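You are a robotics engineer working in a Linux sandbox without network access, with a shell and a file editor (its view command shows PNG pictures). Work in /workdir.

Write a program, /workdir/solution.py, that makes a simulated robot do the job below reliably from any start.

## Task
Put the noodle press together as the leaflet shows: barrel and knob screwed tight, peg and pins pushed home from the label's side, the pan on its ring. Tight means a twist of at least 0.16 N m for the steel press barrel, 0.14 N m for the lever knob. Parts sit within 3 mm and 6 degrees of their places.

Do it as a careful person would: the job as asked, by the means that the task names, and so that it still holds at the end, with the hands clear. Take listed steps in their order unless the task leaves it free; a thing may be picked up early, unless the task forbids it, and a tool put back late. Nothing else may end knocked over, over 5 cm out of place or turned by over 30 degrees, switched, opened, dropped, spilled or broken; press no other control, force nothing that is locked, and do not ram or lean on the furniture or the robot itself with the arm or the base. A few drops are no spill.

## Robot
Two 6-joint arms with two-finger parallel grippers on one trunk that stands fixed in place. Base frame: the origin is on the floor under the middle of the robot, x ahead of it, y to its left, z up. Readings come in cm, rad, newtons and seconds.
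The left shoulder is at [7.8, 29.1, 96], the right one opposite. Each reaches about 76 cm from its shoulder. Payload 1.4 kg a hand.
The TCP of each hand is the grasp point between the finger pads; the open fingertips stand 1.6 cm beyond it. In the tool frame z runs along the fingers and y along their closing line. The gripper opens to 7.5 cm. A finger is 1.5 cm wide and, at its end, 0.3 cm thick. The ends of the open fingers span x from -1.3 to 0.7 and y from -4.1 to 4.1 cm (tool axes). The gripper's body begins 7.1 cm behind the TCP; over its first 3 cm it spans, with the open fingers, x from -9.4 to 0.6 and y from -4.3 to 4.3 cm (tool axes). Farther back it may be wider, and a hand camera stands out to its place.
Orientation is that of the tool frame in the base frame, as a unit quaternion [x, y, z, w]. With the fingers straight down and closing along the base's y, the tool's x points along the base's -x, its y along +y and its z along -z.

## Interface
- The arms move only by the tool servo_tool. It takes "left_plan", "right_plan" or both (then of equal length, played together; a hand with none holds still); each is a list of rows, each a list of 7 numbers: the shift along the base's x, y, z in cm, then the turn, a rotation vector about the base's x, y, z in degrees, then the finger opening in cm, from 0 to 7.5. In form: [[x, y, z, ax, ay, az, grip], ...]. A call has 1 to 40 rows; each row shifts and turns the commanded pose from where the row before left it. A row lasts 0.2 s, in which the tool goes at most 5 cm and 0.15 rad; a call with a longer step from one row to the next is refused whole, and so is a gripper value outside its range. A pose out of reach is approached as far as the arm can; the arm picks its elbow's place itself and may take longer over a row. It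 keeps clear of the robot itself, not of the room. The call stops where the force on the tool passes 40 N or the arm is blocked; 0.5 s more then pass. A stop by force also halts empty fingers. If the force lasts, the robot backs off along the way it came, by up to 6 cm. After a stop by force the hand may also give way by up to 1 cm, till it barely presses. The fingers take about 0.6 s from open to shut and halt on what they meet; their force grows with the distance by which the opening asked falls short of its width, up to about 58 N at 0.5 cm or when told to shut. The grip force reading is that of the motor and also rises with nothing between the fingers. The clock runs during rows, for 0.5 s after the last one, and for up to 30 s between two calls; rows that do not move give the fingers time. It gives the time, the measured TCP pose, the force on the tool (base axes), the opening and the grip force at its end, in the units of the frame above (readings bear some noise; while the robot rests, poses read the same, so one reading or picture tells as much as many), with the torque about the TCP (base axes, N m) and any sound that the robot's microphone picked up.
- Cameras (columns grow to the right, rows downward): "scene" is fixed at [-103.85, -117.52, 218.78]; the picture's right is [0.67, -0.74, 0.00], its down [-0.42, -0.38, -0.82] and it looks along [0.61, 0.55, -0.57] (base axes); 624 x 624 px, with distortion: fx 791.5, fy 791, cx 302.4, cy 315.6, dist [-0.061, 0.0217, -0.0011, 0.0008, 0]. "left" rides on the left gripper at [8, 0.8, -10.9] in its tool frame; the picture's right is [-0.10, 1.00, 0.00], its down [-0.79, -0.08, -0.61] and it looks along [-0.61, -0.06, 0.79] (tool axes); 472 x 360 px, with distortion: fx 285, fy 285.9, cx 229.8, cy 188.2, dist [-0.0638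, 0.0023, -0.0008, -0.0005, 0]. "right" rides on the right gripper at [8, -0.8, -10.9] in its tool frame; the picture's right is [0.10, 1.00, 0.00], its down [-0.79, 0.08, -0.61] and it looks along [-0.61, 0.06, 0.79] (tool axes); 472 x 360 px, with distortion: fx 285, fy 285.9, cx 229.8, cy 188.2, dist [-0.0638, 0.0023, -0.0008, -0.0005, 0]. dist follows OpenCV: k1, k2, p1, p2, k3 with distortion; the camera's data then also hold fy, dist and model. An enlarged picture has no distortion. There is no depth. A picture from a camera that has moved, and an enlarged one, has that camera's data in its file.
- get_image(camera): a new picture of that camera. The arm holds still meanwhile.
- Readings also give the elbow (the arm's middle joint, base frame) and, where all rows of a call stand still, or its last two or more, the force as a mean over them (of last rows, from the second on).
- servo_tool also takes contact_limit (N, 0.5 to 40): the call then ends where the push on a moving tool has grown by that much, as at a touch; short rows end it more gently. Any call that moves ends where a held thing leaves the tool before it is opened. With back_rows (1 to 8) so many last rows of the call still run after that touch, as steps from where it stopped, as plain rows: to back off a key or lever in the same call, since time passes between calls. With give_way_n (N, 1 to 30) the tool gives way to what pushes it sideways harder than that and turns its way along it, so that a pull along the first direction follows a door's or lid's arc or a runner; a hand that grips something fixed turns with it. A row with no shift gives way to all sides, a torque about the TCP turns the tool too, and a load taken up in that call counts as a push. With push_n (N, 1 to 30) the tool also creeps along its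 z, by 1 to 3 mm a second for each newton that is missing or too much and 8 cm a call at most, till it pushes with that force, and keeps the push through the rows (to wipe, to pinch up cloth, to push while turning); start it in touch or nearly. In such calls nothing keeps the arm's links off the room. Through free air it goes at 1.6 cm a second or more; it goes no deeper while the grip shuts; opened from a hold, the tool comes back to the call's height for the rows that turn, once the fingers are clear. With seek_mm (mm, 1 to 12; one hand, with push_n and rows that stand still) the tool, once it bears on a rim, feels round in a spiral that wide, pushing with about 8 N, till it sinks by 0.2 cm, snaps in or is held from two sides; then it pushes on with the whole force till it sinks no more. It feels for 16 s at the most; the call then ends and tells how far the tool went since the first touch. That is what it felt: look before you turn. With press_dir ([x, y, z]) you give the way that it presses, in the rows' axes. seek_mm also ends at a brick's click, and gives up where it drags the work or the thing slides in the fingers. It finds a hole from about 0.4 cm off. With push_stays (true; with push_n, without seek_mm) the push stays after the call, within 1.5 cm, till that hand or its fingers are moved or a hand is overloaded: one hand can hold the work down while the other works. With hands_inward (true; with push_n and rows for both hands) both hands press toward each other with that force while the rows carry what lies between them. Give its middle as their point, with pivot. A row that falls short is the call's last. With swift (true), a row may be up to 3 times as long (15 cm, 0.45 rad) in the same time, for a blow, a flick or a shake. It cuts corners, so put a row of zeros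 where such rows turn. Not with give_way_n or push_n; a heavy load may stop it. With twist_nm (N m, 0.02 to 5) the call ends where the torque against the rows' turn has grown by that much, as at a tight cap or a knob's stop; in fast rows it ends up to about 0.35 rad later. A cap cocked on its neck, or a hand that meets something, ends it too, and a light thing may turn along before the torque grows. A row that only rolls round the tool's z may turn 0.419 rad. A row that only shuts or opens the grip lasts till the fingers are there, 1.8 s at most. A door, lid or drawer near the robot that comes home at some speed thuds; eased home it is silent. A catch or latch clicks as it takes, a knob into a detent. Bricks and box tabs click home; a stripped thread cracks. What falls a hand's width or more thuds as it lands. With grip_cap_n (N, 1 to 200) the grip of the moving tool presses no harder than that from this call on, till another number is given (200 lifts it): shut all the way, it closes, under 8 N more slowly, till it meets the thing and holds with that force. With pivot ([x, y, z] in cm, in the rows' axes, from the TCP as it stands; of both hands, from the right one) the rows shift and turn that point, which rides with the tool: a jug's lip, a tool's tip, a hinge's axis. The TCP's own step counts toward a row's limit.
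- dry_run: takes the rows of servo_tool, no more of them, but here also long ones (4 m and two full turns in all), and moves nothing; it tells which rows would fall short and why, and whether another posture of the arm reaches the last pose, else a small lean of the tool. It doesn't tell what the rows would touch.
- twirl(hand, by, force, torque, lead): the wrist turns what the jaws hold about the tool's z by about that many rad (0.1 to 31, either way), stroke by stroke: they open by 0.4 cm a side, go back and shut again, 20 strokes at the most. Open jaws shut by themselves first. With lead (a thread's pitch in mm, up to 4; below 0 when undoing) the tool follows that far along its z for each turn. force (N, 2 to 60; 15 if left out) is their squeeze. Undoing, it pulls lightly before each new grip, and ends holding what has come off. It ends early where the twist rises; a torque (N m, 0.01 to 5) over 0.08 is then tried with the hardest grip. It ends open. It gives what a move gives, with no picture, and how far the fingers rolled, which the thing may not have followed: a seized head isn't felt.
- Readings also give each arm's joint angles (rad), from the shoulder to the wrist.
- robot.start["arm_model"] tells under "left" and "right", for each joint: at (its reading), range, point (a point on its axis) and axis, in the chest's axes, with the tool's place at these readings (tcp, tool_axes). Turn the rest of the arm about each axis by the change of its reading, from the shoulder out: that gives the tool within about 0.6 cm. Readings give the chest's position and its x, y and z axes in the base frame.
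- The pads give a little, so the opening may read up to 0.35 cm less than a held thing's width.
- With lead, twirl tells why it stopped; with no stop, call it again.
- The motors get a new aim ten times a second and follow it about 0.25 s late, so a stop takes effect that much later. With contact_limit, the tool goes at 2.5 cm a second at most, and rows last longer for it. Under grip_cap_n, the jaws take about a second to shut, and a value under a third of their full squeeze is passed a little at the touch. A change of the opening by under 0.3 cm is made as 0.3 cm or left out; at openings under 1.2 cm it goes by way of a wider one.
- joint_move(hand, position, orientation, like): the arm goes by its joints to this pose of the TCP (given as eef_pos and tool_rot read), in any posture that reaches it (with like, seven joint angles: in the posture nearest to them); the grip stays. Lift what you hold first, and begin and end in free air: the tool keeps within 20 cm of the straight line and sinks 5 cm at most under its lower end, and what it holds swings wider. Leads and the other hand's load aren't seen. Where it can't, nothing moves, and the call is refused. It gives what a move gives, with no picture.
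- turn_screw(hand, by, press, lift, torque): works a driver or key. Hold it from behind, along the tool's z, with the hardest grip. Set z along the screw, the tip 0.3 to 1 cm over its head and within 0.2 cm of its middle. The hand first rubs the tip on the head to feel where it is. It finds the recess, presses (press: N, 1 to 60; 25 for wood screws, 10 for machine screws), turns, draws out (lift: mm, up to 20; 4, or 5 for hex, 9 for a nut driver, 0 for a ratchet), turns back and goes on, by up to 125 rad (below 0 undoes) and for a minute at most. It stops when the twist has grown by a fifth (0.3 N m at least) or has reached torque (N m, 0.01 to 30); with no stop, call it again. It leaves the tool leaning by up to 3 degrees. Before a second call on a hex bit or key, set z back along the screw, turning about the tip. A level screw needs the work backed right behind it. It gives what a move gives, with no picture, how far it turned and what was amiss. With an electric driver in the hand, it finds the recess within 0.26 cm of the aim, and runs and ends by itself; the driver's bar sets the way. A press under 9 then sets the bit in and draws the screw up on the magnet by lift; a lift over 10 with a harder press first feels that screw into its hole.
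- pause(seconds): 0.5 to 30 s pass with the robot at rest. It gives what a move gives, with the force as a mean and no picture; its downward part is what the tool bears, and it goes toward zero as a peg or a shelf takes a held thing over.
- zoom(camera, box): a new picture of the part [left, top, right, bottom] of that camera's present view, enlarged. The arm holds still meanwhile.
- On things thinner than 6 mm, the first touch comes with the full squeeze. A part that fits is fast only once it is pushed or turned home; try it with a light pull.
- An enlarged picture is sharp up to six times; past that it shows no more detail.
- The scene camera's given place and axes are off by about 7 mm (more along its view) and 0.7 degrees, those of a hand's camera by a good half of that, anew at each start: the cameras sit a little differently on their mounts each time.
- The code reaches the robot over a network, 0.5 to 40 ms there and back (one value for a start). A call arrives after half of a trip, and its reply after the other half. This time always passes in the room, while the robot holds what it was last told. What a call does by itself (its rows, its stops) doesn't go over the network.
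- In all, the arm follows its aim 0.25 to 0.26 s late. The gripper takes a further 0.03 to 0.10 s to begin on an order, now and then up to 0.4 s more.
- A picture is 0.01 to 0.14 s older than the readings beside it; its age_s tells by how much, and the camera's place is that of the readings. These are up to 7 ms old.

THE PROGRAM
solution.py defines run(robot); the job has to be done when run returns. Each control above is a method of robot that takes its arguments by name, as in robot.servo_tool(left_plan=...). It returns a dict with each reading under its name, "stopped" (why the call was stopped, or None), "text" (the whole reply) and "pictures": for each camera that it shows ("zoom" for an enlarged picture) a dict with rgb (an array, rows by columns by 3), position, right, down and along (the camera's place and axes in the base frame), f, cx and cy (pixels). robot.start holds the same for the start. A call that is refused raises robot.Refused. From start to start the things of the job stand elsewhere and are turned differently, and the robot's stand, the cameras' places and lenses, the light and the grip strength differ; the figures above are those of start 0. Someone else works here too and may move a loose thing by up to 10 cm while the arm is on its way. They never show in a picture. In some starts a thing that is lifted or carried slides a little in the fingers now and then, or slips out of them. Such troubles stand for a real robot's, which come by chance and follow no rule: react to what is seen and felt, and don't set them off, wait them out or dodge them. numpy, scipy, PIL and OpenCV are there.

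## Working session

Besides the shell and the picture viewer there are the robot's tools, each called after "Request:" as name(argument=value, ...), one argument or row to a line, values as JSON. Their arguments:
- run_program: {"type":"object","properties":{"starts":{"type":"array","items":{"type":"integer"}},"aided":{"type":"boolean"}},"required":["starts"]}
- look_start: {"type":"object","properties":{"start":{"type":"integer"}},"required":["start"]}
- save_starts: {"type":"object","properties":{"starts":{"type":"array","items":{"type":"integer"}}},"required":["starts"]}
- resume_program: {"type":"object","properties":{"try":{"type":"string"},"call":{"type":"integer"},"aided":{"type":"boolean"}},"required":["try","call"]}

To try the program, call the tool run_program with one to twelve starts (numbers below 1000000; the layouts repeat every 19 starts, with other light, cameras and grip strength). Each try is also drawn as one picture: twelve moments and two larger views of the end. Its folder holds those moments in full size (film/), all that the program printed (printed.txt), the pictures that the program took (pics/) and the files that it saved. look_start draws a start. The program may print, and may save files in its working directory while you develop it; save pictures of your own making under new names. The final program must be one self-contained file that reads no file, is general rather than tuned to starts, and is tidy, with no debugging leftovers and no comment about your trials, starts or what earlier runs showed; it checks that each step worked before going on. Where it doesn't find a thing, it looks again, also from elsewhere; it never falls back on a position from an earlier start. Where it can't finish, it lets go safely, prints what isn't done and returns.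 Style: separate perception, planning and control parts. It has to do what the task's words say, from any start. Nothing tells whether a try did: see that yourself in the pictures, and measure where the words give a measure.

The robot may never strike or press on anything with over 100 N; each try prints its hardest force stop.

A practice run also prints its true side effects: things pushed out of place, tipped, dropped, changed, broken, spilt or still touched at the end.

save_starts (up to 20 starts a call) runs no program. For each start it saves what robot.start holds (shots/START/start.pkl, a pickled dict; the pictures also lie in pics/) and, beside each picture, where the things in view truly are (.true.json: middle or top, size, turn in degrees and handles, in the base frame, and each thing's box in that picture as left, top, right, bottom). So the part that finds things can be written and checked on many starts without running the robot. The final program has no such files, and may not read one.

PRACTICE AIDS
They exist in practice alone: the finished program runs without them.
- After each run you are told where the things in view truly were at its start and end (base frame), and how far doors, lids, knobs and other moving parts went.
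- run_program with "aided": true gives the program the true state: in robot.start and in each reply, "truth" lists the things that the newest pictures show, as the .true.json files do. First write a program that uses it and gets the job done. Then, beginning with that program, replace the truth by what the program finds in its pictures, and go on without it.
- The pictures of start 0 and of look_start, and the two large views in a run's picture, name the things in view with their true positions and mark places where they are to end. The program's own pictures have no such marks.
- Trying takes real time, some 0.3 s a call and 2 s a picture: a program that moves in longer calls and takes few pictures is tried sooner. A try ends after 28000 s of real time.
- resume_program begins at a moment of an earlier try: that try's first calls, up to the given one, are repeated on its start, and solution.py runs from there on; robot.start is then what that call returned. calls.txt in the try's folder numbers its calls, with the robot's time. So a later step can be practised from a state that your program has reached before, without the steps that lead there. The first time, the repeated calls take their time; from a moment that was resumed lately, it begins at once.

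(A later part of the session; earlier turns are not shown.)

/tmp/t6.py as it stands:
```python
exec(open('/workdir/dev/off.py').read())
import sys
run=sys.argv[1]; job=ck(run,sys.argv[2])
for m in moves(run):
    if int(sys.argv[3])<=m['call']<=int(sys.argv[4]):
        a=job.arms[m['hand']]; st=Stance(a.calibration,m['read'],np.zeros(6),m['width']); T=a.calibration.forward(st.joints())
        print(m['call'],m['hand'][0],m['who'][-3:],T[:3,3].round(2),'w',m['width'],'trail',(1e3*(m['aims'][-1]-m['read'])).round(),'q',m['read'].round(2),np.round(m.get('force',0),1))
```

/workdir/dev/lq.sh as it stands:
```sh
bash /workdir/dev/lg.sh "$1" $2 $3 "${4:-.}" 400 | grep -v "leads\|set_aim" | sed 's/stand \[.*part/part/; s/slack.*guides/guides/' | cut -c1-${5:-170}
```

```bash
cd /workdir && cat src/g_job.py | head -520
```

```text
# ======================================================================================
# The job
# ======================================================================================

WEIGHTS = {"die": 2.2, "barrel": 2.2, "pan": 1.5, "upright": 0.6, "lever": 0.6, "plunger": 0.5}
TIGHT = 0.38
GRIPPED = ("peg", "pin", "plunger")
FAINT = ("peg", "pin", "barrel")
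# Ever firmer stirs on a rim: the push and the sway (N), and how near to its line (cm) the tip has to be.
STIRS = ((0.7, 1.2, 0.35), (4.0, 1.2, 0.13), (2.5, 2.8, 0.3), (7.0, 3.2, 0.15))
PLAY = {"upright": spread6(0.03, (0.6, 0.6, 0.5)), "plunger": spread6(0.04, (0.3, 0.3, 2.5)),
        "lever": spread6((0.15, 0.06, 0.04), (0.5, 0.2, 0.4))}
SEATED_SPREAD = {"peg": spread6((0.05, 0.8, 0.05), 0.5), "pin": spread6((0.08, 0.8, 0.08), 0.8),
                 "pan": spread6((0.3, 0.3, 0.02), (0.1, 0.1, 3))}


def say(*words):
    print(*words)


class Job:
    def __init__(self, robot):
        self.rig, self.room = Rig(robot), Room()
        self.arms = self.rig.arms
        self.planner = Planner(self.room, self.arms)
        self.done, self.attempt, self.trouble = set(), 0, None
        self.sights, self.focus, self.fast = [], None, False

    # ---- moving about

    def go(self, arm, q):
        """Travel to some joint angles; the other arm makes way if it has to and carries nothing."""
        other = self.rig.other(arm)
        if not arm.held and arm.width > arm.grip + 0.5:
            wanted, arm.grip = arm.grip, arm.width
            if not self.planner.can_shut(arm, wanted):
                say("cannot shut", arm.hand)
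                self.park(arm)
            self.rig.set_grip(arm, wanted)
        try:
            corners = self.planner.path(arm, q)
        except Stuck:
            if other.held or is_parked(other):
                raise
            self.rig.travel(other, self.planner.path(other, PARKED))
            corners = self.planner.path(arm, q)
        self.rig.travel(arm, corners)

    def park(self, arm):
        if not is_parked(arm):
            self.go(arm, PARKED)

    def rise(self, arm):
        """Bring the hand above all that may stand on the bench, by the way that it has most room on."""
        tool, lid = arm.tool(), Space(arm, self.room.unknown(), None, arm.width)
        if lid.gaps(arm.joints()) > 1.0:
            return
        known = self.planner.space(arm, arm.width, other=self.rig.other(arm).joints(), load=True, unseen=False)
        q = arm.joints() + self.planner.random.normal(size=(3000, 6)) * (0.15, 0.4, 0.4, 0.5, 0.3, 0.3)
        q = q[known.room(q) > 0.1]
        q = q[np.minimum(lid.gaps(q), known.gaps(q)) > 1.5]
        costs = norm((arm.calibration.forward(q) - tool)[:, :2, 3]) + 4 * norm(q - arm.joints())
        for goal in q[np.argsort(costs)[:40]]:
            gaps = known.gaps(straight(arm.joints(), goal))
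            if gaps.min() > min(gaps[0] - 0.1, FREE):
                return self.rig.travel(arm, [arm.joints(), goal])
        self.rig.travel(arm, find_path(known, arm.joints(), q[costs.argmin()] if len(q) else PARKED))

    def begin_way(self, arm, way):
        """Go to the first pose of a way, with the other arm clear of all of it."""
        other, q = self.rig.other(arm), arm.calibration.inverse(way)
        if np.isnan(q).any():
            raise Stuck("out of the %s arm's reach" % arm.hand)
        space = self.planner.space(arm, 7.5, self.room.bodies, other.joints(), load=True)
        if space.gaps(q, bench=False).min() < 2.0:
            self.park(other)
        self.go(arm, q[0])

    # ---- looking

    def survey(self, count, area=REACH_AREA):
        """Pictures of an area of the bench, taken from above all that may stand on it."""
        pictures = []
        for arm in self.arms.values():
            points = area[SIDE[arm.hand] * (area[:, 1] - 14) > -10 - 20 * (len(area) < 500)]
            if len(points) and not arm.held:
                self.park(self.rig.other(arm))
                arm.grip = 0.0
                for q in self.planner.survey(arm, at_height(points[::len(points) // 250 + 1], BENCH), count):
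                    self.go(arm, q)
                    pictures.append(self.rig.picture(arm.hand))
        return pictures

    def study_stand(self, pose, count=6):
        """Pictures of the stand from many postures of each arm."""
        pictures = []
        for arm in list(self.arms.values())[::-1]:
            self.park(self.rig.other(arm))
            shun = []
            for along in np.resize([-5.0, 0.0, 5.0], count):
                self.go(arm, self.planner.view(arm, apply(pose, [(along, 0, 10)]), (22, 45), shun[-2:], lowest=25, roam=True))
                pictures.append(self.rig.picture(arm.hand))
                shun.append(pictures[-1].pose()[:3, 2])
        return pictures

    def study_part(self, body):
        """Pictures and close-ups of a part from up to three sides, to tell how it lies."""
        arm = min(self.arms.values(), key=lambda a: norm(arm_base(a.hand) - body.middle()) + 100 * bool(a.held))
        pictures, near = [], 14 + body.shape.radius
        while len(pictures) < 6:
            shun = [p.pose()[:3, 2] for p in pictures[::2]]
            try:
                self.go(arm, self.planner.view(arm, body.middle()[None], (near, near + 22), shun, [body], lowest=30))
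            except Halted:
                raise
            except Stuck:
                break
            pictures.append(self.rig.picture(arm.hand))
            pictures.append(self.rig.close_up(pictures[-1], body.middle(), 12 + 2 * body.shape.radius))
        return pictures

    def take_stock(self):
        """Calibrate the arms on the stand, then find the bench and all things on it."""
        room = self.room
        for _ in range(3):
            overview = self.survey(9)
            guesses = rough_stands(overview)
            if not guesses:
                continue
            closer = self.study_stand(guesses[0])
            stand, agreement = calibrate(closer, rough_stands(closer) + guesses)
            say("calibrated", agreement)
            if agreement.min() > 0.4 and agreement.mean() > 0.58:
                break
        else:
            raise Stuck("the stand can't be made out")
        if any(m.count > 100 and m.quality < 0.3 for m in adjust(closer + overview, [stand])):
            say("survey anew")
            overview = self.survey(9)
        pictures = closer + overview
        room.stand, room.bodies = stand, [stand]
        room.map_bench(Finder(pictures, [stand]).bench())
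        room.seek(pictures, upset=False)
        adjust(pictures, room.bodies)

    def search(self):
        """Look for missing things: first around their last places, then all over the bench."""
        room = self.room
        for count in (3, 4, 9, 9):
            if not room.missing or room.stand is None:
                return
            say("search", room.missing, count)
            for arm in self.arms.values():
                self.rise(arm)
            area = REACH_AREA
            if room.last_seen and count < 9:
                area = area[norm(area[:, None] - np.array(room.last_seen)[:, :2]).min(1) < 5 * count]
            pictures = self.survey(count, area)
            room.check(pictures)
            for body in room.seek(pictures, upset=True):
                if body.kind not in FIXTURES:
                    closer = self.study_part(body)
                    room.lose(body)
                    room.seek(closer + pictures, upset=True)
            say("found", [(b.kind, place_of(b.pose()), b.pose()[2, 2].round(2)) for b in room.bodies[-2:]])
        if "stand" in room.missing:
            raise Stuck("can't find the stand")
        say("GIVEN UP", room.missing)
        room.missing, room.last_seen = [], []

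    def refind(self, body, pictures, spread=0.6, angle=4.0):
        """Fit a thing on the bench anew; tells how far it was off, in cm."""
        before, fits = body.pose(), []
        for widen in (1, 2.5, 4):
            stand_on_bench(body, before, on_top(spread * widen, angle * widen, lean=0.5))
            quality, count = fit(pictures, [body], self.room.bodies)[body]
            say("refind", body.kind, round(quality, 2), count, body.error.value[[0, 1, 2, 5]])
            fits.append((quality * (count > 25) - 0.025 * (widen - 1), body.pose()))
            if fits[-1][0] > 0.6:
                break
        quality, pose = max(fits, key=lambda f: f[0])
        off = norm(apply(pose, body.shape.skin) - apply(before, body.shape.skin)).max()
        stand_on_bench(body, pose, on_top(spread, angle))
        paint, _, counts = colour_agreement(pictures, body, self.room.bodies)
        say("paint", body.kind, paint, sum(counts), quality)
        needed = (0.42 if body.kind in FAINT else 0.5) - 0.012 * self.attempt + 0.25 * (paint < 0.12 and sum(counts) > 150)
        if off > 2.5 or quality < needed:
            stand_on_bench(body, before, on_top(spread, angle))
            self.room.lose(body)
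        self.room.check(pictures)
        if self.room.missing:
            raise Stuck("the %s is not where it was" % self.room.missing[0])
        return off

    # ---- taking and putting down

    def close_on(self, transfer):
        """From before a thing, go in and shut the fingers on it."""
        arm, body = transfer.arm, transfer.body
        tool, before = body.pose() @ transfer.grasp, arm.grip
        self.rig.glide(arm, backed(tool, 2.5))
        self.rig.glide(arm, tool, pace=0.8)
        is_blocked = pose_error(arm.tool(), tool)[:3] @ tool[:3, 2] > 1.1
        if not is_blocked:
            self.rig.settle(arm, tool, within=0.16, angle=2.0, along=0.13, tries=3)
            self.rig.set_grip(arm, 0.0)
        say("grip", body.kind, arm.hand, arm.width, pose_error(arm.tool(), tool))
        if is_blocked or not max(transfer.width - 0.55, 0.3 * transfer.width) < arm.width < transfer.width + 0.3:
            self.rig.set_grip(arm, before)
            self.rig.glide(arm, backed(tool, 5.0))
            raise Stuck("missed the " + body.kind)

    def grip(self, transfer):
        arm, body = transfer.arm, transfer.body
        arm.grip, needed = opening(transfer.width), min(self.planner.clearance(transfer) - 0.3, 0.4)
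        self.begin_way(arm, bench_ways(body.pose() @ transfer.grasp)[:3])
        if self.refind(body, [self.rig.picture(arm.hand)]) > 1.5 or not self.planner.clearance(transfer) > needed:
            raise Stuck("the %s has moved" % body.kind)
        try:
            self.close_on(transfer)
        except Stuck:
            self.room.lose(body)
            raise

    def take_up(self, transfer):
        arm, body = transfer.arm, transfer.body
        off = untwist(inv(arm.tool()) @ body.pose() @ transfer.grasp) * ALONG_PADS
        body.put(twist(off), HELD_SPREAD, inv(transfer.grasp), arm)
        arm.held, arm.weight, arm.held_width = body, WEIGHTS.get(body.kind, 0.2), transfer.width

    def pick(self, transfer):
        self.grip(transfer)
        self.take_up(transfer)
        self.rig.glide(transfer.arm, moved(transfer.arm.tool(), 3.5 * Z), pace=0.9)

    def check_hold(self, arm, pictures):
        """See how the part sits in the fingers; tells how far it has slid, in cm."""
        body = arm.held
        before = body.local()
        quality = fit_held(pictures, body, self.room.bodies)
        slid = norm(apply(body.local(), body.shape.skin) - apply(before, body.shape.skin)).max()
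        say("hold" if slid < 0.7 else "SLID", body.kind, quality, slid, untwist(body.local() @ inv(before)), "down", -arm.tool()[2, :3])
        return slid

    def let_go(self, arm, room=2.2, back=5.5):
        arm.held = None
        self.rig.relax(arm)
        self.rig.set_grip(arm, min(arm.width + room, 7.5))
        self.rig.glide(arm, backed(arm.tool(), back))

    def put_down(self, arm, spot):
        body = arm.held
        self.begin_way(arm, bench_ways(spot @ inv(body.local()))[::-1])
        self.check_hold(arm, [self.rig.picture(arm.hand)])
        tool, foot = spot @ inv(body.local()), apply(body.local(), np.zeros(3))
        self.rig.glide(arm, moved(tool, 0.6 * Z))
        self.rig.settle(arm, moved(tool, 0.6 * Z), foot, within=0.4, angle=0.8, along=0.2, tries=3)
        self.rig.glide(arm, moved(arm.tool(), (tool[2, 3] - arm.tool()[2, 3] - 0.25) * Z), pace=0.3, free=False)
        stand_on_bench(body, moved(spot, np.r_[(arm.tool() - tool)[:2, 3], 0]), on_top(0.3, 3))
        self.let_go(arm)
        self.refind(body, [self.rig.picture(arm.hand)])

    def put_away(self, arm):
        body = arm.held
        if body is None:
            return
        for rest in rest_poses(body.kind):
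            transfer = self.planner.relay(body, rest, self.next_step(body), place_of(self.room.stand.pose())[None])
            if transfer:
                return self.put_down(arm, transfer.spot)
        raise Stuck("no place for the " + body.kind)

    def hand_over(self, give, take):
        """Right an upset part by passing it from one hand to the other."""
        giver, taker, body = give.arm, take.arm, give.body
        self.pick(give)
        self.park(taker)
        self.go(giver, giver.calibration.inverse(give.spot @ give.grasp))
        self.check_hold(giver, [self.rig.picture(giver.hand)])
        taker.grip = opening(take.width)
        self.go(taker, taker.calibration.inverse(backed(body.pose() @ take.grasp, 5.5)))
        if self.check_hold(giver, [self.rig.picture(hand) for hand in HANDS]) < 1.2:
            self.close_on(take)
            self.take_up(take)
            self.let_go(giver, 1.2)
        holder = body.carrier
        self.park(self.rig.other(holder))
        self.put_away(holder)

    def next_step(self, body):
        return next(s for s in STEPS if s.kind == body.kind and s.name not in self.room.seated)

    def pull_nearer(self, body, arm, way, touch):
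        arm.grip = 0.0
        self.begin_way(arm, way)
        before = body.middle()
        if self.refind(body, [self.rig.picture(arm.hand)]) > 1.5:
            raise Stuck("the %s has moved" % body.kind)
        way = moved(way, body.middle() - before)
        pull = (way[3] - way[1])[:3, 3]
        self.rig.glide(arm, moved(way[1], 0.6 * Z), pace=0.8)
        self.rig.settle(arm, moved(way[1], 0.6 * Z), touch, within=0.25, angle=3.0, along=0.3, tries=3)
        for tool, force in ((way[1], -3.5 * Z), (way[3], -3.5 * Z + 1.5 * unit(pull))):
            self.rig.press({arm: (self.rig.line(arm, [moved(tool, -0.2 * Z)], 0.6), arm.wrench(force, touch))})
            say("pull", body.kind, arm.hand, pose_error(tool, arm.tool(), touch)[:3], arm.force)
        stand_on_bench(body, moved(body.pose(), pull), on_top(1.0, 10))
        self.rig.relax(arm)
        self.rig.glide(arm, moved(arm.tool(), 4 * Z))
        self.refind(body, [self.rig.picture(arm.hand)], 1.0, 10)

    def relay(self, body, keep_out, waiting=()):
        """Put a part elsewhere on the bench, upright if it can be; else move one that hems it in, or pull it nearer."""
        rests = rest_poses(body.kind)[:1] + halfway_poses(body.kind, body.pose())
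        for leeway in (0.0, 0.35, 0.7):
            for rest in rests:
                transfer = self.planner.relay(body, rest, self.next_step(body), keep_out, waiting, leeway)
                if transfer:
                    say("relay", body.kind, transfer.arm.hand, place_of(transfer.spot), transfer.cost, leeway)
                    self.pick(transfer)
                    return self.put_down(transfer.arm, transfer.spot)
                transfers = rest is rests[0] and body.is_upset() and self.planner.handover(body, leeway)
                if transfers:
                    say("handover", body.kind, transfers[0].arm.hand, transfers[0].spot[:3, 3], [t.grasp[:3, 2:].T.ravel() for t in transfers])
                    return self.hand_over(*transfers)
            if leeway == 0.35:
                blockers = [b for b in self.planner.blockers(body) if b not in waiting]
                if blockers:
                    return self.relay(blockers[0], keep_out, (*waiting, body))
                slide = self.planner.slide(body)
                if slide:
                    return self.pull_nearer(body, *slide)
        raise Stuck("no way to take the " + body.kind)

    # ---- moving the stand

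    def drag(self, transfer, places):
        """Slide the stand by its post, stretch by stretch, with a look after each."""
        arm, stand = transfer.arm, self.room.stand
        self.grip(transfer)
        grasp = inv(stand.pose()) @ arm.tool()
        for stretch in np.array_split(places[1:], len(places) // 7 + 1) + [places[-1:]]:
            try:
                path = self.rig.line(arm, bench_poses(stretch) @ grasp, pace=1.5)
                tools = arm.calibration.forward(np.vstack([arm.joints(), path]))
                self.rig.press({arm: (path, sliding_wrenches(tools @ inv(grasp), tools[:, :3, 3])[1:])})
            except Stuck:
                break
            finally:
                stand_on_bench(stand, on_bench(*place_of(arm.tool() @ inv(grasp))), on_top(0.7, 4, lean=1.0))
            quality, _ = fit([self.rig.picture(arm.hand)], [stand], self.room.bodies)[stand]
            say("drag lag", pose_error(arm.tool(), tools[-1]), arm.width, quality, stand.error.value)
            place = place_of(stand.pose())
            stand_on_bench(stand, on_bench(*place), on_top(0.7, 4))
            grasp = inv(stand.pose()) @ arm.tool()
            if (quality < 0.35 or norm((place - stretch[-1])[:2]) + 15 * abs(wrap(place[2] - stretch[-1][2])) > 4
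                    or norm(grasp[:3, 3] - transfer.grasp[:3, 3]) > 0.9 or arm.width > transfer.width + 0.35):
                break
        self.let_go(arm)
        self.refind(stand, [self.rig.picture(arm.hand)])

    def place_stand(self):
        for _ in range(20):
            if self.planner.stand_is_placed():
                return
            places, blocking = self.planner.stand_route()
            blocking = blocking or self.planner.shadowed()
            say("route", places[0], len(places), [b.kind for b in blocking])
            if blocking:
                self.relay(blocking[0], places)
            else:
                self.drag(*self.planner.strokes(places, first_only=True)[0])

    # ---- putting a part into the press

    def fetch(self, step):
        """Take up a step's part in a grasp that serves at the press, from a better place if need be."""
        self.place_stand()
        for leeway in (0.0, 0.0, 0.5, 0.5, 0.5):
            bodies = [b for b in self.room.loose() if b.kind == step.kind]
            if not bodies:
                self.room.missing.append(step.kind)
                raise Stuck("can't find the " + step.kind)
            transfers = [t for t in (self.planner.direct(b, step, leeway) for b in bodies) if t]
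            if transfers:
                transfer = min(transfers, key=lambda t: t.cost)
                say("fetch", step.name, transfer.arm.hand, transfer.cost, transfer.grasp[:3, 2], "eye", round(np.arccos(-unit(apply(transfer.grasp, EYE))[1]) / DEG))
                self.pick(transfer)
                return transfer.arm
            self.relay(bodies[self.planner.random.integers(len(bodies))], place_of(self.room.stand.pose())[None])
        raise Stuck("no grasp of the %s reaches the press" % step.kind)

    def inward(self, step):
        return self.room.stand.pose()[:3, :3] @ step.inward

    def guidance(self, step):
        """How far the parts that guide a step stand off their places, where its part meets them."""
        tip = apply(step.way[1], step.tip)
        guides = [self.room.seated[name] for name in step.guides]
        offset = sum((apply(b.pivot @ twist(b.error.value) @ inv(b.pivot), tip) - tip for b in guides), np.zeros(3))
        return offset / max(len(guides), 1)

    def way(self, arm, step):
        """The tool's poses on its part's way into the press, and the part's tip on the tool."""
        held = arm.held.local()
        return self.room.stand.pose() @ moved(step.way, self.guidance(step)) @ inv(held), apply(held, step.tip)

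    def shortfall(self, arm, step):
        way, tip = self.way(arm, step)
        return pose_error(arm.tool(), way[-1], tip)[:3] @ self.inward(step)

    def watch(self, arm, step, point=None):
        """Bring the other hand's camera to where it sees the part meet the press, or a point of the press, from a new side."""
        other, inward = self.rig.other(arm), self.inward(step)
        way = self.way(arm, step)[0] if arm.held else np.array([arm.tool()] * 2)
        self.focus = apply(self.room.stand.pose(), apply(step.way[1], step.tip) if point is None else point)
        points = self.focus - np.outer([-0.2, 1.5, 4.0] if arm.held and step.kind in DRIVEN else [-0.1, 0.7, 1.7], inward)
        eyes = [(way[1] @ arm.camera)[:3, 3]] + [p.pose()[:3, 3] for p in self.sights if p.camera == other.hand][:1]
        other.grip = 0.0
        self.go(other, self.planner.view(other, points, (16, 40), [unit(self.focus - eye) for eye in eyes] + [0.6 * inward],
                                         [self.room.seated.get(step.name)], arm.calibration.inverse(way),
                                         lowest=30 if step.kind == "pin" else 12))

    def look(self, *arms):
        """Add a picture and a close-up from each of these hands to the sights that still hold."""
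        wide = [self.rig.picture(arm.hand) for arm in arms]
        earlier = [p for p in self.sights if not any(p.stance is arm.stance for arm in arms)]
        self.sights = wide + [self.rig.close_up(p, self.focus) for p in wide] + earlier[-4:]

    def measure(self, arm, step, body, spread):
        """Fit the press, the parts that guide a step, and its own part to the sights, all as one arm reads its pose."""
        stand, slacks = self.room.stand, [p.stance.slack for p in self.sights if p.camera != arm.hand]
        for slack in slacks:
            slack.spread = spread6(0.25, 0.4)
        stand_on_bench(stand, on_bench(*place_of(stand.pose())), spread6((0.4, 0.4, 0.2), (0.3, 0.3, 1.5)))
        body.loosen(spread)
        guides = [self.room.seated[name] for name in step.guides]
        found = fit_jointly(self.sights, [stand, *guides, body], self.room.bodies, slacks)
        say("measure", [(round(q, 2), n) for q, n in found.values()], "stand", stand.error.value, "part", body.error.value,
            "slack", slacks[0].value, "guides", self.guidance(step))
        if max(quality * (count > 25) for quality, count in (found[b] for b in [stand, *guides])) < 0.4:
            self.room.lose(stand)
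            raise Stuck("the stand is not where it was")
        return found[body][0]

    def line_up(self, arm, step):
        """Bring the held part to wait before its place, in that of its like turns which suits the arm best."""
        stand, body, other = self.room.stand, arm.held, self.rig.other(arm)
        for _ in range(3):
            costs = self.planner.seat_costs(arm, step, body, inv(body.local())[None], np.array([arm.held_width]),
                                            stand.pose(), leeway=0.7 if step.kind in DRIVEN else 0.5)[0]
            say("line up", step.name, costs.min())
            if np.isinf(costs.min()):
                break
            body.rest = body.rest @ inv(SYMMETRY[step.kind][costs.argmin()])
            self.begin_way(arm, stand.pose() @ step.route @ inv(body.local()))
            self.sights = []
            self.watch(arm, step.stages[0])
            self.look(arm, other)
            slid = self.check_hold(arm, self.sights)
            if step.kind in SCREWED and body.local()[2, 2] > -np.cos(6 * DEG):
                break
            if slid < 1.2:
                self.measure(arm, step.stages[0], body, HELD_SPREAD)
                return
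        self.put_away(arm)
        raise Stuck("the %s sits badly in the fingers" % body.kind)

    def approach(self, arm, step, aside=np.zeros(3)):
        """One joint alone moves the tip along a sure line, as friction locks the others.

        Gives the pose to hover at, that joint's step for each cm inward, and the line's direction."""
        way, tip = self.way(arm, step)
        q = arm.calibration.inverse(moved(way[1], aside + (step.hover + 0.1) * self.inward(step)))
        if np.isnan(q).any():
            raise Stuck("out of the %s arm's reach" % arm.hand)
        slopes = jacobian(arm.hand, q, tip)[:3, :3].T
        joint = np.abs(unit(slopes) @ self.inward(step)).argmax()
        lead = np.eye(6)[joint] / (slopes[joint] @ self.inward(step))
        return arm.calibration.forward(q - (step.hover + 0.1) * lead), lead, unit(slopes[joint])

    def aim(self, arm, step, aside):
        """Bring the held part to hover right before its place, till a new look changes little."""
        for looks in range(5):
            if looks:
                self.look(arm, self.rig.other(arm))
                self.measure(arm, step, arm.held, 0.5 * HELD_SPREAD)
            (target, _, line), tip = self.approach(arm, step, aside), self.way(arm, step)[1]
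            miss = pose_error(arm.tool(), target, tip)
            if norm(pose_error(arm.tool(), target)[:3]) > 0.7:
                self.rig.glide(arm, target, pace=0.6)
            self.rig.settle(arm, target, tip, 0.3, 1.3, axis=line, along=0.5, spin=step.spin, tries=3)
            left = self.rig.settle(arm, target, tip, step.aim, 2.0, axis=line, along=0.3, spin=step.spin, tries=12)
            if looks and left < 2 and norm(np.cross(miss[:3], line)) < 0.2 and norm(miss[3:]) < 3 * DEG:
                break
        miss = pose_error(arm.tool(), target, tip)
        say("miss", in_stand(self, miss[:3] - line * (miss[:3] @ line)), in_stand(self, miss[3:]) / DEG, "line", in_stand(self, line), looks, left)

    def off_line(self, arm, step):
        """The shift that would bring the part's tip onto its way, in the directions in which that is narrow."""
        (way, tip), axes = self.way(arm, step), self.room.stand.pose()[:3, :3]
        return axes @ (step.narrow * (pose_error(arm.tool(), way[2], tip)[:3] @ axes))

    def touch(self, arm, step, wanted):
        """Advance the part till it is no more than wanted short of its seat, or stays on the rim."""
        lead, short, lag = self.approach(arm, step)[1], self.shortfall(arm, step), 0.0
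        first = max(short - step.depth - 0.25, 0.1)
        self.rig.follow({arm: arm.joints() + np.outer([0.5, 1.0], first * lead)}, free=False)
        for _ in range(12):
            before, short = short, self.shortfall(arm, step)
            lag = (lag + 0.2 - (before - short)) * (before - short < 0.15)
            say("feel", round(step.depth - short, 2), round(lag, 2), in_stand(self, pose_error(self.way(arm, step)[0][-1], arm.tool(), self.way(arm, step)[1])[:3]))
            if short < wanted or lag > (0.3 if short < step.depth + 0.2 else 0.7):
                break
            self.rig.nudge(arm, 0.2 * lead)

    def stir(self, arm, step, push, sway):
        """Sway the part's tip on the rim, and lean it toward its line while it is pushed inward; forces in N."""
        inward, tip, off = self.inward(step), self.way(arm, step)[1], self.off_line(arm, step)
```

```bash
cd /workdir && cat src/g_job.py | tail -n +521; cat src/h_main.py
```

```text
        across, wrenches = np.cross(inward, self.room.stand.pose()[:3, 0]), []
        for i in range(20):
            side = sway * turn(inward, 0.7 * abs(i - 9))[:3, :3] @ across + off / max(norm(off), 0.15)
            wiggle = arm.wrench(side, tip) + np.r_[0, 0, 0, 0.33 * np.sin(1.1 * i) * inward] * (step.kind not in DRIVEN)
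            wrenches.append(min((19 - i) / 3, 1) * wiggle + arm.wrench(push * inward, tip))
        self.rig.press({arm: (np.tile(arm.joints(), (20, 1)), np.array(wrenches))})
        say("stirred", round(step.depth - self.shortfall(arm, step), 2), in_stand(self, pose_error(self.way(arm, step)[0][-1], arm.tool(), tip)[:3]))

    def feel_in(self, arm, step):
        """Bring the part's tip to the rim and, with a stir if need be, past it; tells whether it has passed."""
        wanted = max(step.depth - 0.45, 0.1)
        self.touch(arm, step, wanted)
        if step.kind in SCREWED:
            return norm(self.off_line(arm, step)) < 0.5
        for push, sway, reach in STIRS[:step.stirs]:
            if self.shortfall(arm, step) > wanted and norm(self.off_line(arm, step)) < reach:
                self.stir(arm, step, push, sway)
        if step.kind not in DRIVEN:
            return self.shortfall(arm, step) < max(wanted, 0.35) and norm(self.off_line(arm, step)) < 0.6
        self.sights = []
        self.look(arm, self.rig.other(arm))
        self.measure(arm, step, arm.held, 0.3 * HELD_SPREAD)
        say("seen", round(step.depth - self.shortfall(arm, step), 2), in_stand(self, -self.off_line(arm, step)))
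        return self.shortfall(arm, step) < step.depth - 0.25 and norm(self.off_line(arm, step)) < 0.25

    def push_in(self, arm, step):
        """Advance a part that has passed the rim with as much force as it takes; tells whether it is home."""
        (*_, goal), tip = self.way(arm, step)
        inward, force, sliding, short = self.inward(step), 0.0, 0.0, self.shortfall(arm, step)
        berth = self.room.stand.pose()[:3, :3] @ step.berth
        for _ in range(24):
            before, aim = short, max(short - 1.2, -0.25)
            target = moved(goal, berth * (aim > 0.3) - aim * inward)
            self.rig.press({arm: (self.rig.line(arm, [target], 0.4), arm.wrench(force * inward, tip))})
            short = self.shortfall(arm, step)
            say("push", round(force, 1), "at", in_stand(self, pose_error(goal, arm.tool(), tip)[:3]), in_stand(self, pose_error(goal, arm.tool())[3:]) / DEG, "F", in_stand(self, arm.force))
            sliding = force if before - short > 0.3 else sliding
            most = sliding + step.firm if short < 0.2 else 24.0 if short < step.depth - 0.7 else 10.0
            if before - short < 0.1 and force >= most or short < (-0.45 if step.firm else 0.3):
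                break
            force = np.clip(force + min(5 * (short - aim - 0.15), 4) + 4 * (short < 0.2), 0, max(most, force))
        for force in (2.0, 3.5, 5.0) if berth.any() and short < 0.35 else ():
            self.rig.press({arm: (self.rig.line(arm, [goal], 0.4), arm.wrench(-force * unit(berth), tip))})
            say("snug", in_stand(self, pose_error(goal, arm.tool(), tip)[:3]))
            if pose_error(goal, arm.tool(), tip)[:3] @ unit(berth) < 0.05:
                break
        return short < 0.35 and (short > -0.45 or not step.firm)

    def back_up(self, arm, step):
        """Bring the other hand's fingertips to the far face of the press; gives its pose and their point."""
        other, stand, inward = self.rig.other(arm), self.room.stand, self.inward(step)
        tool, touch = self.planner.backing(other, step, arm.calibration.inverse(self.way(arm, step)[0][1:]))
        other.grip = BACKINGS[step.name][1]
        self.go(other, other.calibration.inverse(moved(tool, 4.0 * inward)))
        self.rig.glide(other, moved(tool, 1.5 * inward), pace=0.8)
        other.stance.slack.spread = spread6(0.3, 0.4)
        seen = fit([self.rig.picture(other.hand)], [stand, *self.room.seated.values()], self.room.bodies, [other.stance.slack], fixed=True)
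        say("backer", [(round(q, 2), n) for q, n in seen.values()], other.stance.slack.value, (inv(stand.pose()) @ tool)[:3, :3].T.ravel())
        tool = tool @ inv(twist(other.stance.slack.value))
        self.rig.glide(other, moved(tool, 0.3 * inward), pace=0.5)
        self.rig.settle(other, moved(tool, 0.2 * inward), touch, within=0.25, angle=2.0, axis=inward, along=0.15, tries=3)
        return tool, touch

    def drive(self, arm, step):
        """Push a peg or pin in while the other hand pushes back; tells whether it is seen to be home."""
        (*_, goal), tip = self.way(arm, step)
        other, inward, short = self.rig.other(arm), self.inward(step), self.shortfall(arm, step)
        tool, touch = self.back_up(arm, step)
        force, balance, sliding = 0.0, 0.0, 0.0
        try:
            for _ in range(60):
                before, target = short, moved(goal, -max(short - 0.5, -0.3) * inward)
                self.rig.press({arm: (self.rig.line(arm, [target], 0.3), arm.wrench(force * inward, tip)),
                                other: (other.joints()[None], other.wrench(-max(force + balance, 0) * inward, touch))})
                miss = pose_error(arm.tool(), goal, tip)[:3]
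                yielded = pose_error(tool, other.tool(), touch)[:3] @ inward
                short = miss @ inward + max(yielded, 0) * (force > 3)
                say("drive", force, balance, "at", in_stand(self, -miss), in_stand(self, pose_error(goal, arm.tool())[3:]) / DEG, "F", in_stand(self, arm.force),
                    "back", in_stand(self, pose_error(tool, other.tool(), touch)[:3]), "F", in_stand(self, other.force))
                balance = np.clip(balance + 4 * (yielded - np.clip(yielded, -0.35, 0.15)) * (force > 0), -3, 5)
                stalled = before - short < 0.2
                if stalled and force >= (max(sliding + 6, 12) if short < 0.25 else 28):
                    break
                if norm(np.cross(miss, inward)) > 0.8 or yielded > 1.2:
                    break
                force, sliding = force + 2.0 * stalled, force if short > 0.5 else sliding
        finally:
            self.rig.relax(arm, other)
            self.rig.glide(other, moved(other.tool(), 4.0 * inward), free=False)
        self.look_anew(arm, step, step.seat[:3, 3] - 0.3 * step.inward)
        return self.shortfall(arm, step) < 0.17

    def is_caught(self, arm):
        """Whether the held part withstands being lifted off its thread and led to either side."""
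        places, along, lift = [], self.room.stand.pose()[:3, 0], 0.5 * Z
        self.rig.relax(arm)
        tool = arm.tool()
        for offset in (lift, lift + 0.9 * along, lift - 0.9 * along, lift, 0.3 * lift):
            self.rig.glide(arm, moved(tool, offset), pace=0.5, free=False)
            places.append(arm.tool()[:3, 3] @ along)
            say("shove", in_stand(self, (arm.tool() - tool)[:3, 3]))
        say("caught?", places[1] - places[2])
        return places[1] - places[2] < 0.9

    def screw(self, arm, step):
        """Turn the part on stroke by stroke till it withstands the tightening torque; tells whether the thread took.

        The torque swings the lever through its play, so the last grip closes across the press and draws it back."""
        body, goal, stand = arm.held, self.way(arm, step)[0][-1], self.room.stand.pose()
        seat, grasp, down = goal @ body.local(), inv(body.local()), np.r_[-3 * Z, 0, 0, 0]
        self.park(self.rig.other(arm))
        back, on = self.planner.roll_range(arm, goal, arm.held_width + 1.6, [body])
        crosswise = max(np.linspace(back, max(on - 0.5, back), 20),
                        key=lambda angle: abs((seat @ turn(Z, -angle) @ grasp)[:3, 1] @ stand[:3, 1]))
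        say("range", back, on, crosswise)

        def rolled():
            return wrap(yaw_of(goal) - yaw_of(arm.tool()) - (back + on) / 2) + (back + on) / 2

        def arc(start, end, pace, height):
            angles = np.linspace(start, end, int(abs(end - start) / pace) + 2)
            return arm.calibration.inverse(np.array([moved(seat @ turn(Z, -a) @ grasp, height * Z) for a in angles]))

        def stroke(angles, **stops):
            """Turn on through some angles; tells whether the torque has come."""
            height = max((arm.tool() - goal)[2, 3], 0)
            for start, end in zip(angles, angles[1:]):
                self.rig.press({arm: (arc(start, end, 0.05, height)[1:], down)}, **stops)
                say('stroke at', pose_error(goal, arm.tool())[:3], 'roll %.3f' % rolled(), 'F', arm.force, 'T', arm.torque, 'w', arm.width)
                if norm((arm.tool() - goal)[:2, 3]) > 1.0:
                    raise Stuck("the fingers walk off")
                if arm.torque[2] > TIGHT:
                    return True
            return False

        def resists():
            """Turn on as far as the wrist goes; where the robot stops for torque, try again slowly."""
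            for _ in range(8):
                if rolled() > on - 0.15 or stroke(rolled() + 0.04 * np.arange(4)):
                    break
                if arm.torque[2] < 0.6 * TIGHT:
                    with contextlib.suppress(Halted):
                        stroke(np.linspace(rolled(), on, 2 + int((on - rolled()) / 1.9)), twist_nm=0.2)
            return arm.torque[2] > TIGHT or rolled() < on - 0.15

        def regrip(angle):
            self.rig.relax(arm)
            self.rig.set_grip(arm, arm.held_width + 1.6)
            self.rig.follow({arm: arc(rolled(), angle, 0.12, 0.3)}, free=False)
            self.rig.set_aim(arm, arm.aim)
            self.rig.set_grip(arm, 0.0)
            if not arm.holds():
                raise Stuck("the %s has left the fingers" % body.kind)

        arm.weight = 0.0
        for count in range(int(60 / max(on - back, 1.0))):
            tightens = resists()
            sunk = (arm.tool() - goal)[2, 3] < (-0.3 if self.fast else 0.15)
            if not count and (sunk or not self.is_caught(arm)):
                return False
            self.fast = True
            if tightens:
                regrip(crosswise)
                if stroke(rolled() + 0.035 * np.arange(8)):
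                    self.rig.relax(arm)
                    centred = moved(seat @ turn(Z, -rolled()) @ grasp, -stand[:3, :3] @ self.guidance(step))
                    say("to centre", in_stand(self, pose_error(centred, arm.tool())[:3]))
                    centred[2, 3] = arm.tool()[2, 3]
                    self.rig.settle(arm, centred, within=0.08, angle=3.0, along=0.4, spin=20.0, tries=5)
                    self.rig.press({arm: (np.tile(arm.joints(), (2, 1)), 2 * down)})
                    say("centred", in_stand(self, pose_error(centred, arm.tool())[:3]), arm.torque)
                    return True
            regrip(back)
        raise Stuck("the %s does not tighten" % body.kind)

    def look_anew(self, arm, step, point=None):
        """After a touch, measure the held part afresh and from a new side."""
        self.watch(arm, step, point)
        self.sights = []
        self.look(arm, self.rig.other(arm))
        if point is None and self.check_hold(arm, self.sights) > 1.2:
            raise Stuck("the %s has shifted in the fingers" % step.kind)
        self.measure(arm, step, arm.held, HELD_SPREAD)

    def enter(self, arm, step):
        """Take the held part through one stage of its way, with new aims as long as it stays on the rim."""
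        finish = self.screw if step.kind in SCREWED else self.drive if step.kind in DRIVEN else self.push_in
        for attempt in range(8):
            inward = self.inward(step)
            if not self.fast:
                self.aim(arm, step, np.cross(inward, self.planner.random.normal(size=3)) * 0.015 * attempt)
            passed = self.fast or self.feel_in(arm, step)
            home = passed and finish(arm, step)
            say("inserted", step.name, passed, home, "short by", self.shortfall(arm, step))
            self.fast = passed and step.kind in GRIPPED and self.shortfall(arm, step) < step.depth - 1.2
            if home or self.fast and attempt > 1 and self.shortfall(arm, step) < 1.2:
                return
            if not self.fast:
                self.rig.relax(arm)
                out = step.depth + step.hover + 0.2 - self.shortfall(arm, step)
                self.rig.glide(arm, moved(arm.tool(), -out * inward), pace=0.4, free=False)
                if step.kind in SCREWED:
                    self.line_up(arm, step)
                else:
                    self.look_anew(arm, step)
        raise Stuck("the %s does not go in" % step.name)

    def set_on(self, arm, step):
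        """Lower a part that only rests on its place, with a look at each height; one that is down is just slid."""
        is_down = norm(pose_error(arm.tool(), self.way(arm, step)[0][-1])[:3]) < 1.5
        for height in (0.0,) if is_down else (0.7, 0.2, 0.0):
            (*_, goal), tip = self.way(arm, step)
            self.rig.glide(arm, moved(goal, height * Z), pace=0.6, free=height > 0)
            self.rig.settle(arm, moved(goal, height * Z), tip, within=0.06 + 0.2 * height, angle=1.3, along=0.2)
            say("set on", height, in_stand(self, pose_error(goal, arm.tool(), tip)[:3]))
            if height:
                self.look(arm, self.rig.other(arm))
                self.measure(arm, step, arm.held, 0.5 * HELD_SPREAD)

    def insert(self, arm, step):
        """Take the held part to its seat and let go. On trouble, draw it out again unless it is fast."""
        try:
            if len(step.stages) > 1 and self.shortfall(arm, step.stages[0]) > 0.3:
                self.enter(arm, step.stages[0])
                self.watch(arm, step)
            (self.set_on if step.kind == "pan" else self.enter)(arm, step)
        except (Stuck, self.rig.robot.Refused):
            self.rig.relax(*self.arms.values())
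            if arm.held is None:
                raise
            if arm.holds() and not self.fast and (step.kind not in GRIPPED or self.shortfall(arm, step) > step.depth - 1.5):
                self.rig.glide(arm, *self.room.stand.pose() @ step.route[1::-1] @ inv(arm.held.local()), free=False)
            else:
                self.release(arm, step)
            raise
        self.release(arm, step)

    def release(self, arm, step):
        short = np.clip(self.shortfall(arm, step), 0, step.depth) * (step.kind not in SCREWED)
        arm.held.put(moved(step.seat, -short * step.inward), spread6(0.3, 3), carrier=self.room.stand)
        self.room.seated[step.name] = arm.held
        self.let_go(arm, step.opening, 4.0)

    def inspect(self, arm, step):
        """Look at a part in the press, if need be from several sides; gives how far it is off its seat, in cm.

        What a peg or pin stands proud counts twice, as it may work further out."""
        body, looks, self.sights = self.room.seated[step.name], [], []
        believed = body.local()
        for attempt in range(3):
            if attempt or step.kind in SCREWED + DRIVEN + ("pan",):
                self.watch(arm, step, apply(believed, np.zeros(3) if step.kind in DRIVEN else body.shape.middle))
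            body.put(believed, SEATED_SPREAD.get(step.kind, spread6(0.3, 3)), carrier=self.room.stand)
            self.look(*[self.rig.other(arm)] if attempt else self.arms.values())
            quality = self.measure(arm, step, body, body.error.spread * (1 + (attempt and not looks)))
            turned = untwist(inv(step.seat) @ body.local())[3:] * (1, step.kind not in DRIVEN, step.kind not in SCREWED)
            middle = apply(body.local(), step.middle) - apply(step.seat, step.middle)
            say("inspect", step.name, quality, middle, turned / DEG)
            if quality > 0.35:
                proud = -2 * (middle @ step.inward) * (step.kind in DRIVEN)
                looks.append((max(norm(middle), proud, norm(turned) / (18 * DEG)), body.local()))
                if looks[-1][0] < step.tolerance or len(looks) == 2:
                    break
        if not looks:
            del self.room.seated[step.name]
            self.room.lose(body)
            raise Stuck("the %s is not in the press" % step.name)
        off, pose = min(looks, key=lambda look: look[0])
        body.put(pose, spread6(0.1, 1), carrier=self.room.stand)
        return off

    def retake(self, step):
        """Grip a part again that is in the press."""
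        body = self.room.seated[step.name]
        transfer = self.planner.mending(body, step)
        arm = transfer.arm
        arm.grip = transfer.width + step.opening
        self.begin_way(arm, backed(body.pose() @ transfer.grasp, 4.0)[None])
        self.watch(arm, step, apply(body.local(), body.shape.middle))
        self.inspect(arm, step)
        self.close_on(transfer)
        self.take_up(transfer)
        del self.room.seated[step.name]
        return arm

    def confirm(self, arm, step, tolerance):
        """Count a step as done only if its part is seen on its seat."""
        self.done.discard(step.name)
        if self.inspect(arm, step) > tolerance:
            raise Stuck("the %s is off its seat" % step.name)
        self.room.seated[step.name].put(step.seat, PLAY.get(step.kind, spread6(0.04, 0.3)), carrier=self.room.stand)
        self.done.add(step.name)

    def install(self, step):
        """One try at a step. A part that is left off its seat is taken again on the next; one that is done is looked at."""
        if step.name in self.done:
            return self.confirm(self.arms["left"], step, step.tolerance)
        mending = step.name in self.room.seated
        if mending:
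            arm = self.retake(step)
        else:
            arm = next((a for a in self.arms.values() if a.held), None)
            wants_new_grasp = self.attempt % 3 == 2
            if arm and (arm.held.kind != step.kind or wants_new_grasp):
                self.put_away(arm)
            arm = arm if arm and arm.held else self.fetch(step)
            self.line_up(arm, step)
        self.fast = mending and (step.kind in GRIPPED and self.shortfall(arm, step) < step.depth - 0.7 or step.kind in SCREWED)
        self.insert(arm, step)
        self.confirm(arm, step, step.tolerance + 0.05 * mending * self.attempt)

    # ---- the whole job

    def recover(self):
        """Press on nothing any more, and notice what has left the fingers. Any other halt may have shifted the stand."""
        self.rig.relax(*self.arms.values())
        emptied = [arm for arm in self.arms.values() if arm.held and not arm.holds()]
        for arm in emptied:
            self.room.lose(arm.held)
            arm.held = None
        if isinstance(self.trouble, Halted) and not emptied and self.room.stand:
            self.room.lose(self.room.stand)
        self.trouble = None

    def persist(self, action, *arguments, tries=10):
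        """Try something again and again, slower and less choosy, and find what has gone missing in between."""
        for attempt in range(tries):
            self.attempt, self.planner.unrest, self.rig.speed = attempt, 0.5 * attempt, 0.6 if attempt else 1.0
            try:
                if self.trouble:
                    self.recover()
                self.search()
                return action(*arguments)
            except (Stuck, self.rig.robot.Refused) as trouble:
                say("TROUBLE", trouble)
                self.trouble = trouble
        raise self.trouble

    def stand_back(self):
        """Put down what is still held, and take both hands away from the work."""
        for action, arm in itertools.product((self.put_away, self.park), self.arms.values()):
            for _ in range(2):
                with contextlib.suppress(Stuck, self.rig.robot.Refused):
                    self.persist(action, arm, tries=2)
                    break
                self.room.missing.clear()


def run(robot):
    job = Job(robot)
    try:
        job.persist(job.take_stock)
        job.persist(job.place_stand)
        for step in SEQUENCE:
            job.persist(job.install, step)
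    except (Stuck, robot.Refused) as trouble:
        print("Gave up: %s." % trouble)
    finally:
        job.stand_back()
    undone = [step.name for step in STEPS if step.name not in job.done]
    print("Not done: %s." % ", ".join(undone) if undone else "The noodle press is put together.")
```

```bash
cd /workdir && grep -n "leeway\|bench_gaps\|FINE" src/e_plan.py | head -60; python3 /tmp/t6.py 049_start125 lever 627 634 2>&1 | tail -12; bash dev/lq.sh 049_start125 627 672 | cut -c1-200 | head -50
```

```text
10:FINE, FREE = 0.1, 2.0
131:def bench_gaps(tools, width):
138:def way_costs(space, ways, leeway=0.0):
143:    room = (space.room(q) + np.r_[0.06, np.zeros(q.shape[1] - 2), 0.06]).min(1) + min(0.15 * leeway, 0.04)
145:    good &= bench_gaps(ways, space.width).min(1) + leeway > FINE
147:    gaps = space.gaps(q[good], False).min(1, initial=4.0) + leeway
148:    costs[good] = np.where(gaps > FINE, 0.5 / (np.maximum(gaps, 0) + 0.4) + 0.15 / np.minimum(room[good], 0.4), np.inf)
456:    def costs(self, arm, ways, widths, but=(), snug=False, leeway=0.0):
461:            costs[widths == width] = way_costs(space, ways[widths == width], leeway=leeway)
469:    def pick_costs(self, arm, body, grasps, leeway=0.0):
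471:        return costs + self.costs(arm, bench_ways(body.pose() @ grasps.poses), grasps.widths, [body], leeway=leeway)
473:    def seat_costs(self, arm, step, body, poses, widths, stand, leeway=0.0):
478:        costs = self.costs(arm, ways, np.repeat(widths, len(SYMMETRY[step.kind])), [body], True, leeway)
488:        good[good] = space.gaps(q[good]) > FINE
511:    def direct(self, body, step, leeway):
513:        best, grasps = None, self.grasps(body.kind, body.pose(), leeway > 0)
519:                                                     self.room.stand.pose(), leeway).min(1)
570:    def handover(self, body, leeway):
573:        now, later, pairs = self.grasps(body.kind, body.pose(), leeway > 0), self.grasps(body.kind, upright), []
574:        takes = np.flatnonzero((bench_gaps(upright @ later.poses, later.widths + 2.2) > FINE) & (later.poses[:, 2, 2] < -0.7))
578:            costs = self.pick_costs(giver, body, now, leeway)
599:    def relay(self, body, rest, step, keep_out, shunned=(), leeway=0.0):
605:        def prospects(arm, poses, widths, costs, leeway):
606:            costs = np.where(bench_gaps(spots[0] @ poses, widths + 2.2) + leeway > FINE, costs, np.inf)
612:            return arm, poses[few], widths[few], costs[few], leeway, rough
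616:            for arm, poses, widths, costs, leeway, rough in arms:
618:                found = planner.costs(arm, bench_ways(spots[spot] @ poses[top]), widths[top], [body], leeway=leeway)
626:            now = self.grasps(body.kind, body.pose(), leeway > 0)
627:            puts = [prospects(a, now.poses, now.widths, self.pick_costs(a, body, now, leeway), leeway) for a in arms]
631:        righting = np.where(bench_gaps(shift(0, 0, BENCH) @ rest_poses(body.kind)[0] @ later.poses, 2.0) > FINE, later.costs, np.inf)
697:                                                           leeway).min(1) + 10 * leeway for leeway in (0.0, 0.5)], 0)
628 r ['go', 'travel', 'follow'] [ 58.96 -30.48  81.07] w 3.8 trail [ -2.  26. -25.  12.   4.  13.] q [-0.03  0.96  1.09  0.7   1.39 -0.38] [-9.9  0.3 -0.3]
630 r ['close_on', 'glide', 'follow'] [ 60.75 -29.12  78.49] w 3.8 trail [  7.  32. -29.  -7. -12. -11.] q [-0.01  1.07  0.99  0.68  1.38 -0.38] [-10.5  -0.1   0.5]
631 r ['close_on', 'glide', 'follow'] [ 61.4  -28.62  75.9 ] w 3.8 trail [  8.  37. -46.   5.  10.  11.] q [ 0.    1.16  0.93  0.66  1.38 -0.37] [-12.5   0.1   1.9]
632 r ['grip', 'close_on', 'set_grip'] [ 62.08 -28.66  76.23] w 0.0 trail [  8.  26. -14.   3.   6.   7.] q [ 0.    1.17  0.9   0.66  1.38 -0.37] [-11.1  -0.3   1. ]
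633 r ['grip', 'close_on', 'set_grip'] [ 62.09 -28.66  76.24] w 3.8 trail [  8.  26. -14.   3.   8.   9.] q [ 0.    1.17  0.9   0.66  1.38 -0.37] [-5.9 -0.4  1.3]
634 r ['close_on', 'glide', 'follow'] [ 59.32 -29.74  79.92] w 3.8 trail [ -5. -34.  15.  15.  -9. -14.] q [-0.02  1.02  1.03  0.72  1.37 -0.39] [ 9.7  0.3 -1. ]
[627] measure [(0.76, 332), (0.7, 591), (0.81, 973)] part [-.03 -.05 -. -. . .] guides [.01 -.01 -.01]
[627] inspect lever .81 [-.03 -.06 .03] [-.2 .09 .04]
[627] CHECKPOINT lever real 1242 s
[627] relay pin right [48.49 3.83 2.88] 4.71 .0
[629] refind pin .62 113 [.26 .11 -.1 .02]
[629] paint pin .7 2285 .62
[632] grip pin right .0 [-.7 .01 -.3 -. .02 .]
[634] TROUBLE missed the pin
[635] search ['pin'] 3
[657] found [('barrel', array([36.71, 21.32, -2.75]), np.float64(1.0)), ('pin', array([51.54, -30.2 , -.14]), np.float64(0.99))]
[657] relay pin right [43.17 .49 2.48] 7.26 .7
[659] refind pin .57 109 [.21 .18 -.04 .02]
[659] refind pin .58 109 [.21 .19 -.05 .02]
[659] refind pin .58 109 [.21 .19 -.05 .02]
[659] paint pin .78 2346 .57
[668] !! [] stopped in row 1 (right hand): the force on the tool passed its limit at 40 N (the readings are from after the stop); the commanded pose is now the measured o
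[668] TROUBLE stopped in row 1 (right hand): the force on the tool passed its limit at 40 N (the readings are from after the stop); the commanded pose is now the measured
[669] search ['pin', 'stand'] 3
```

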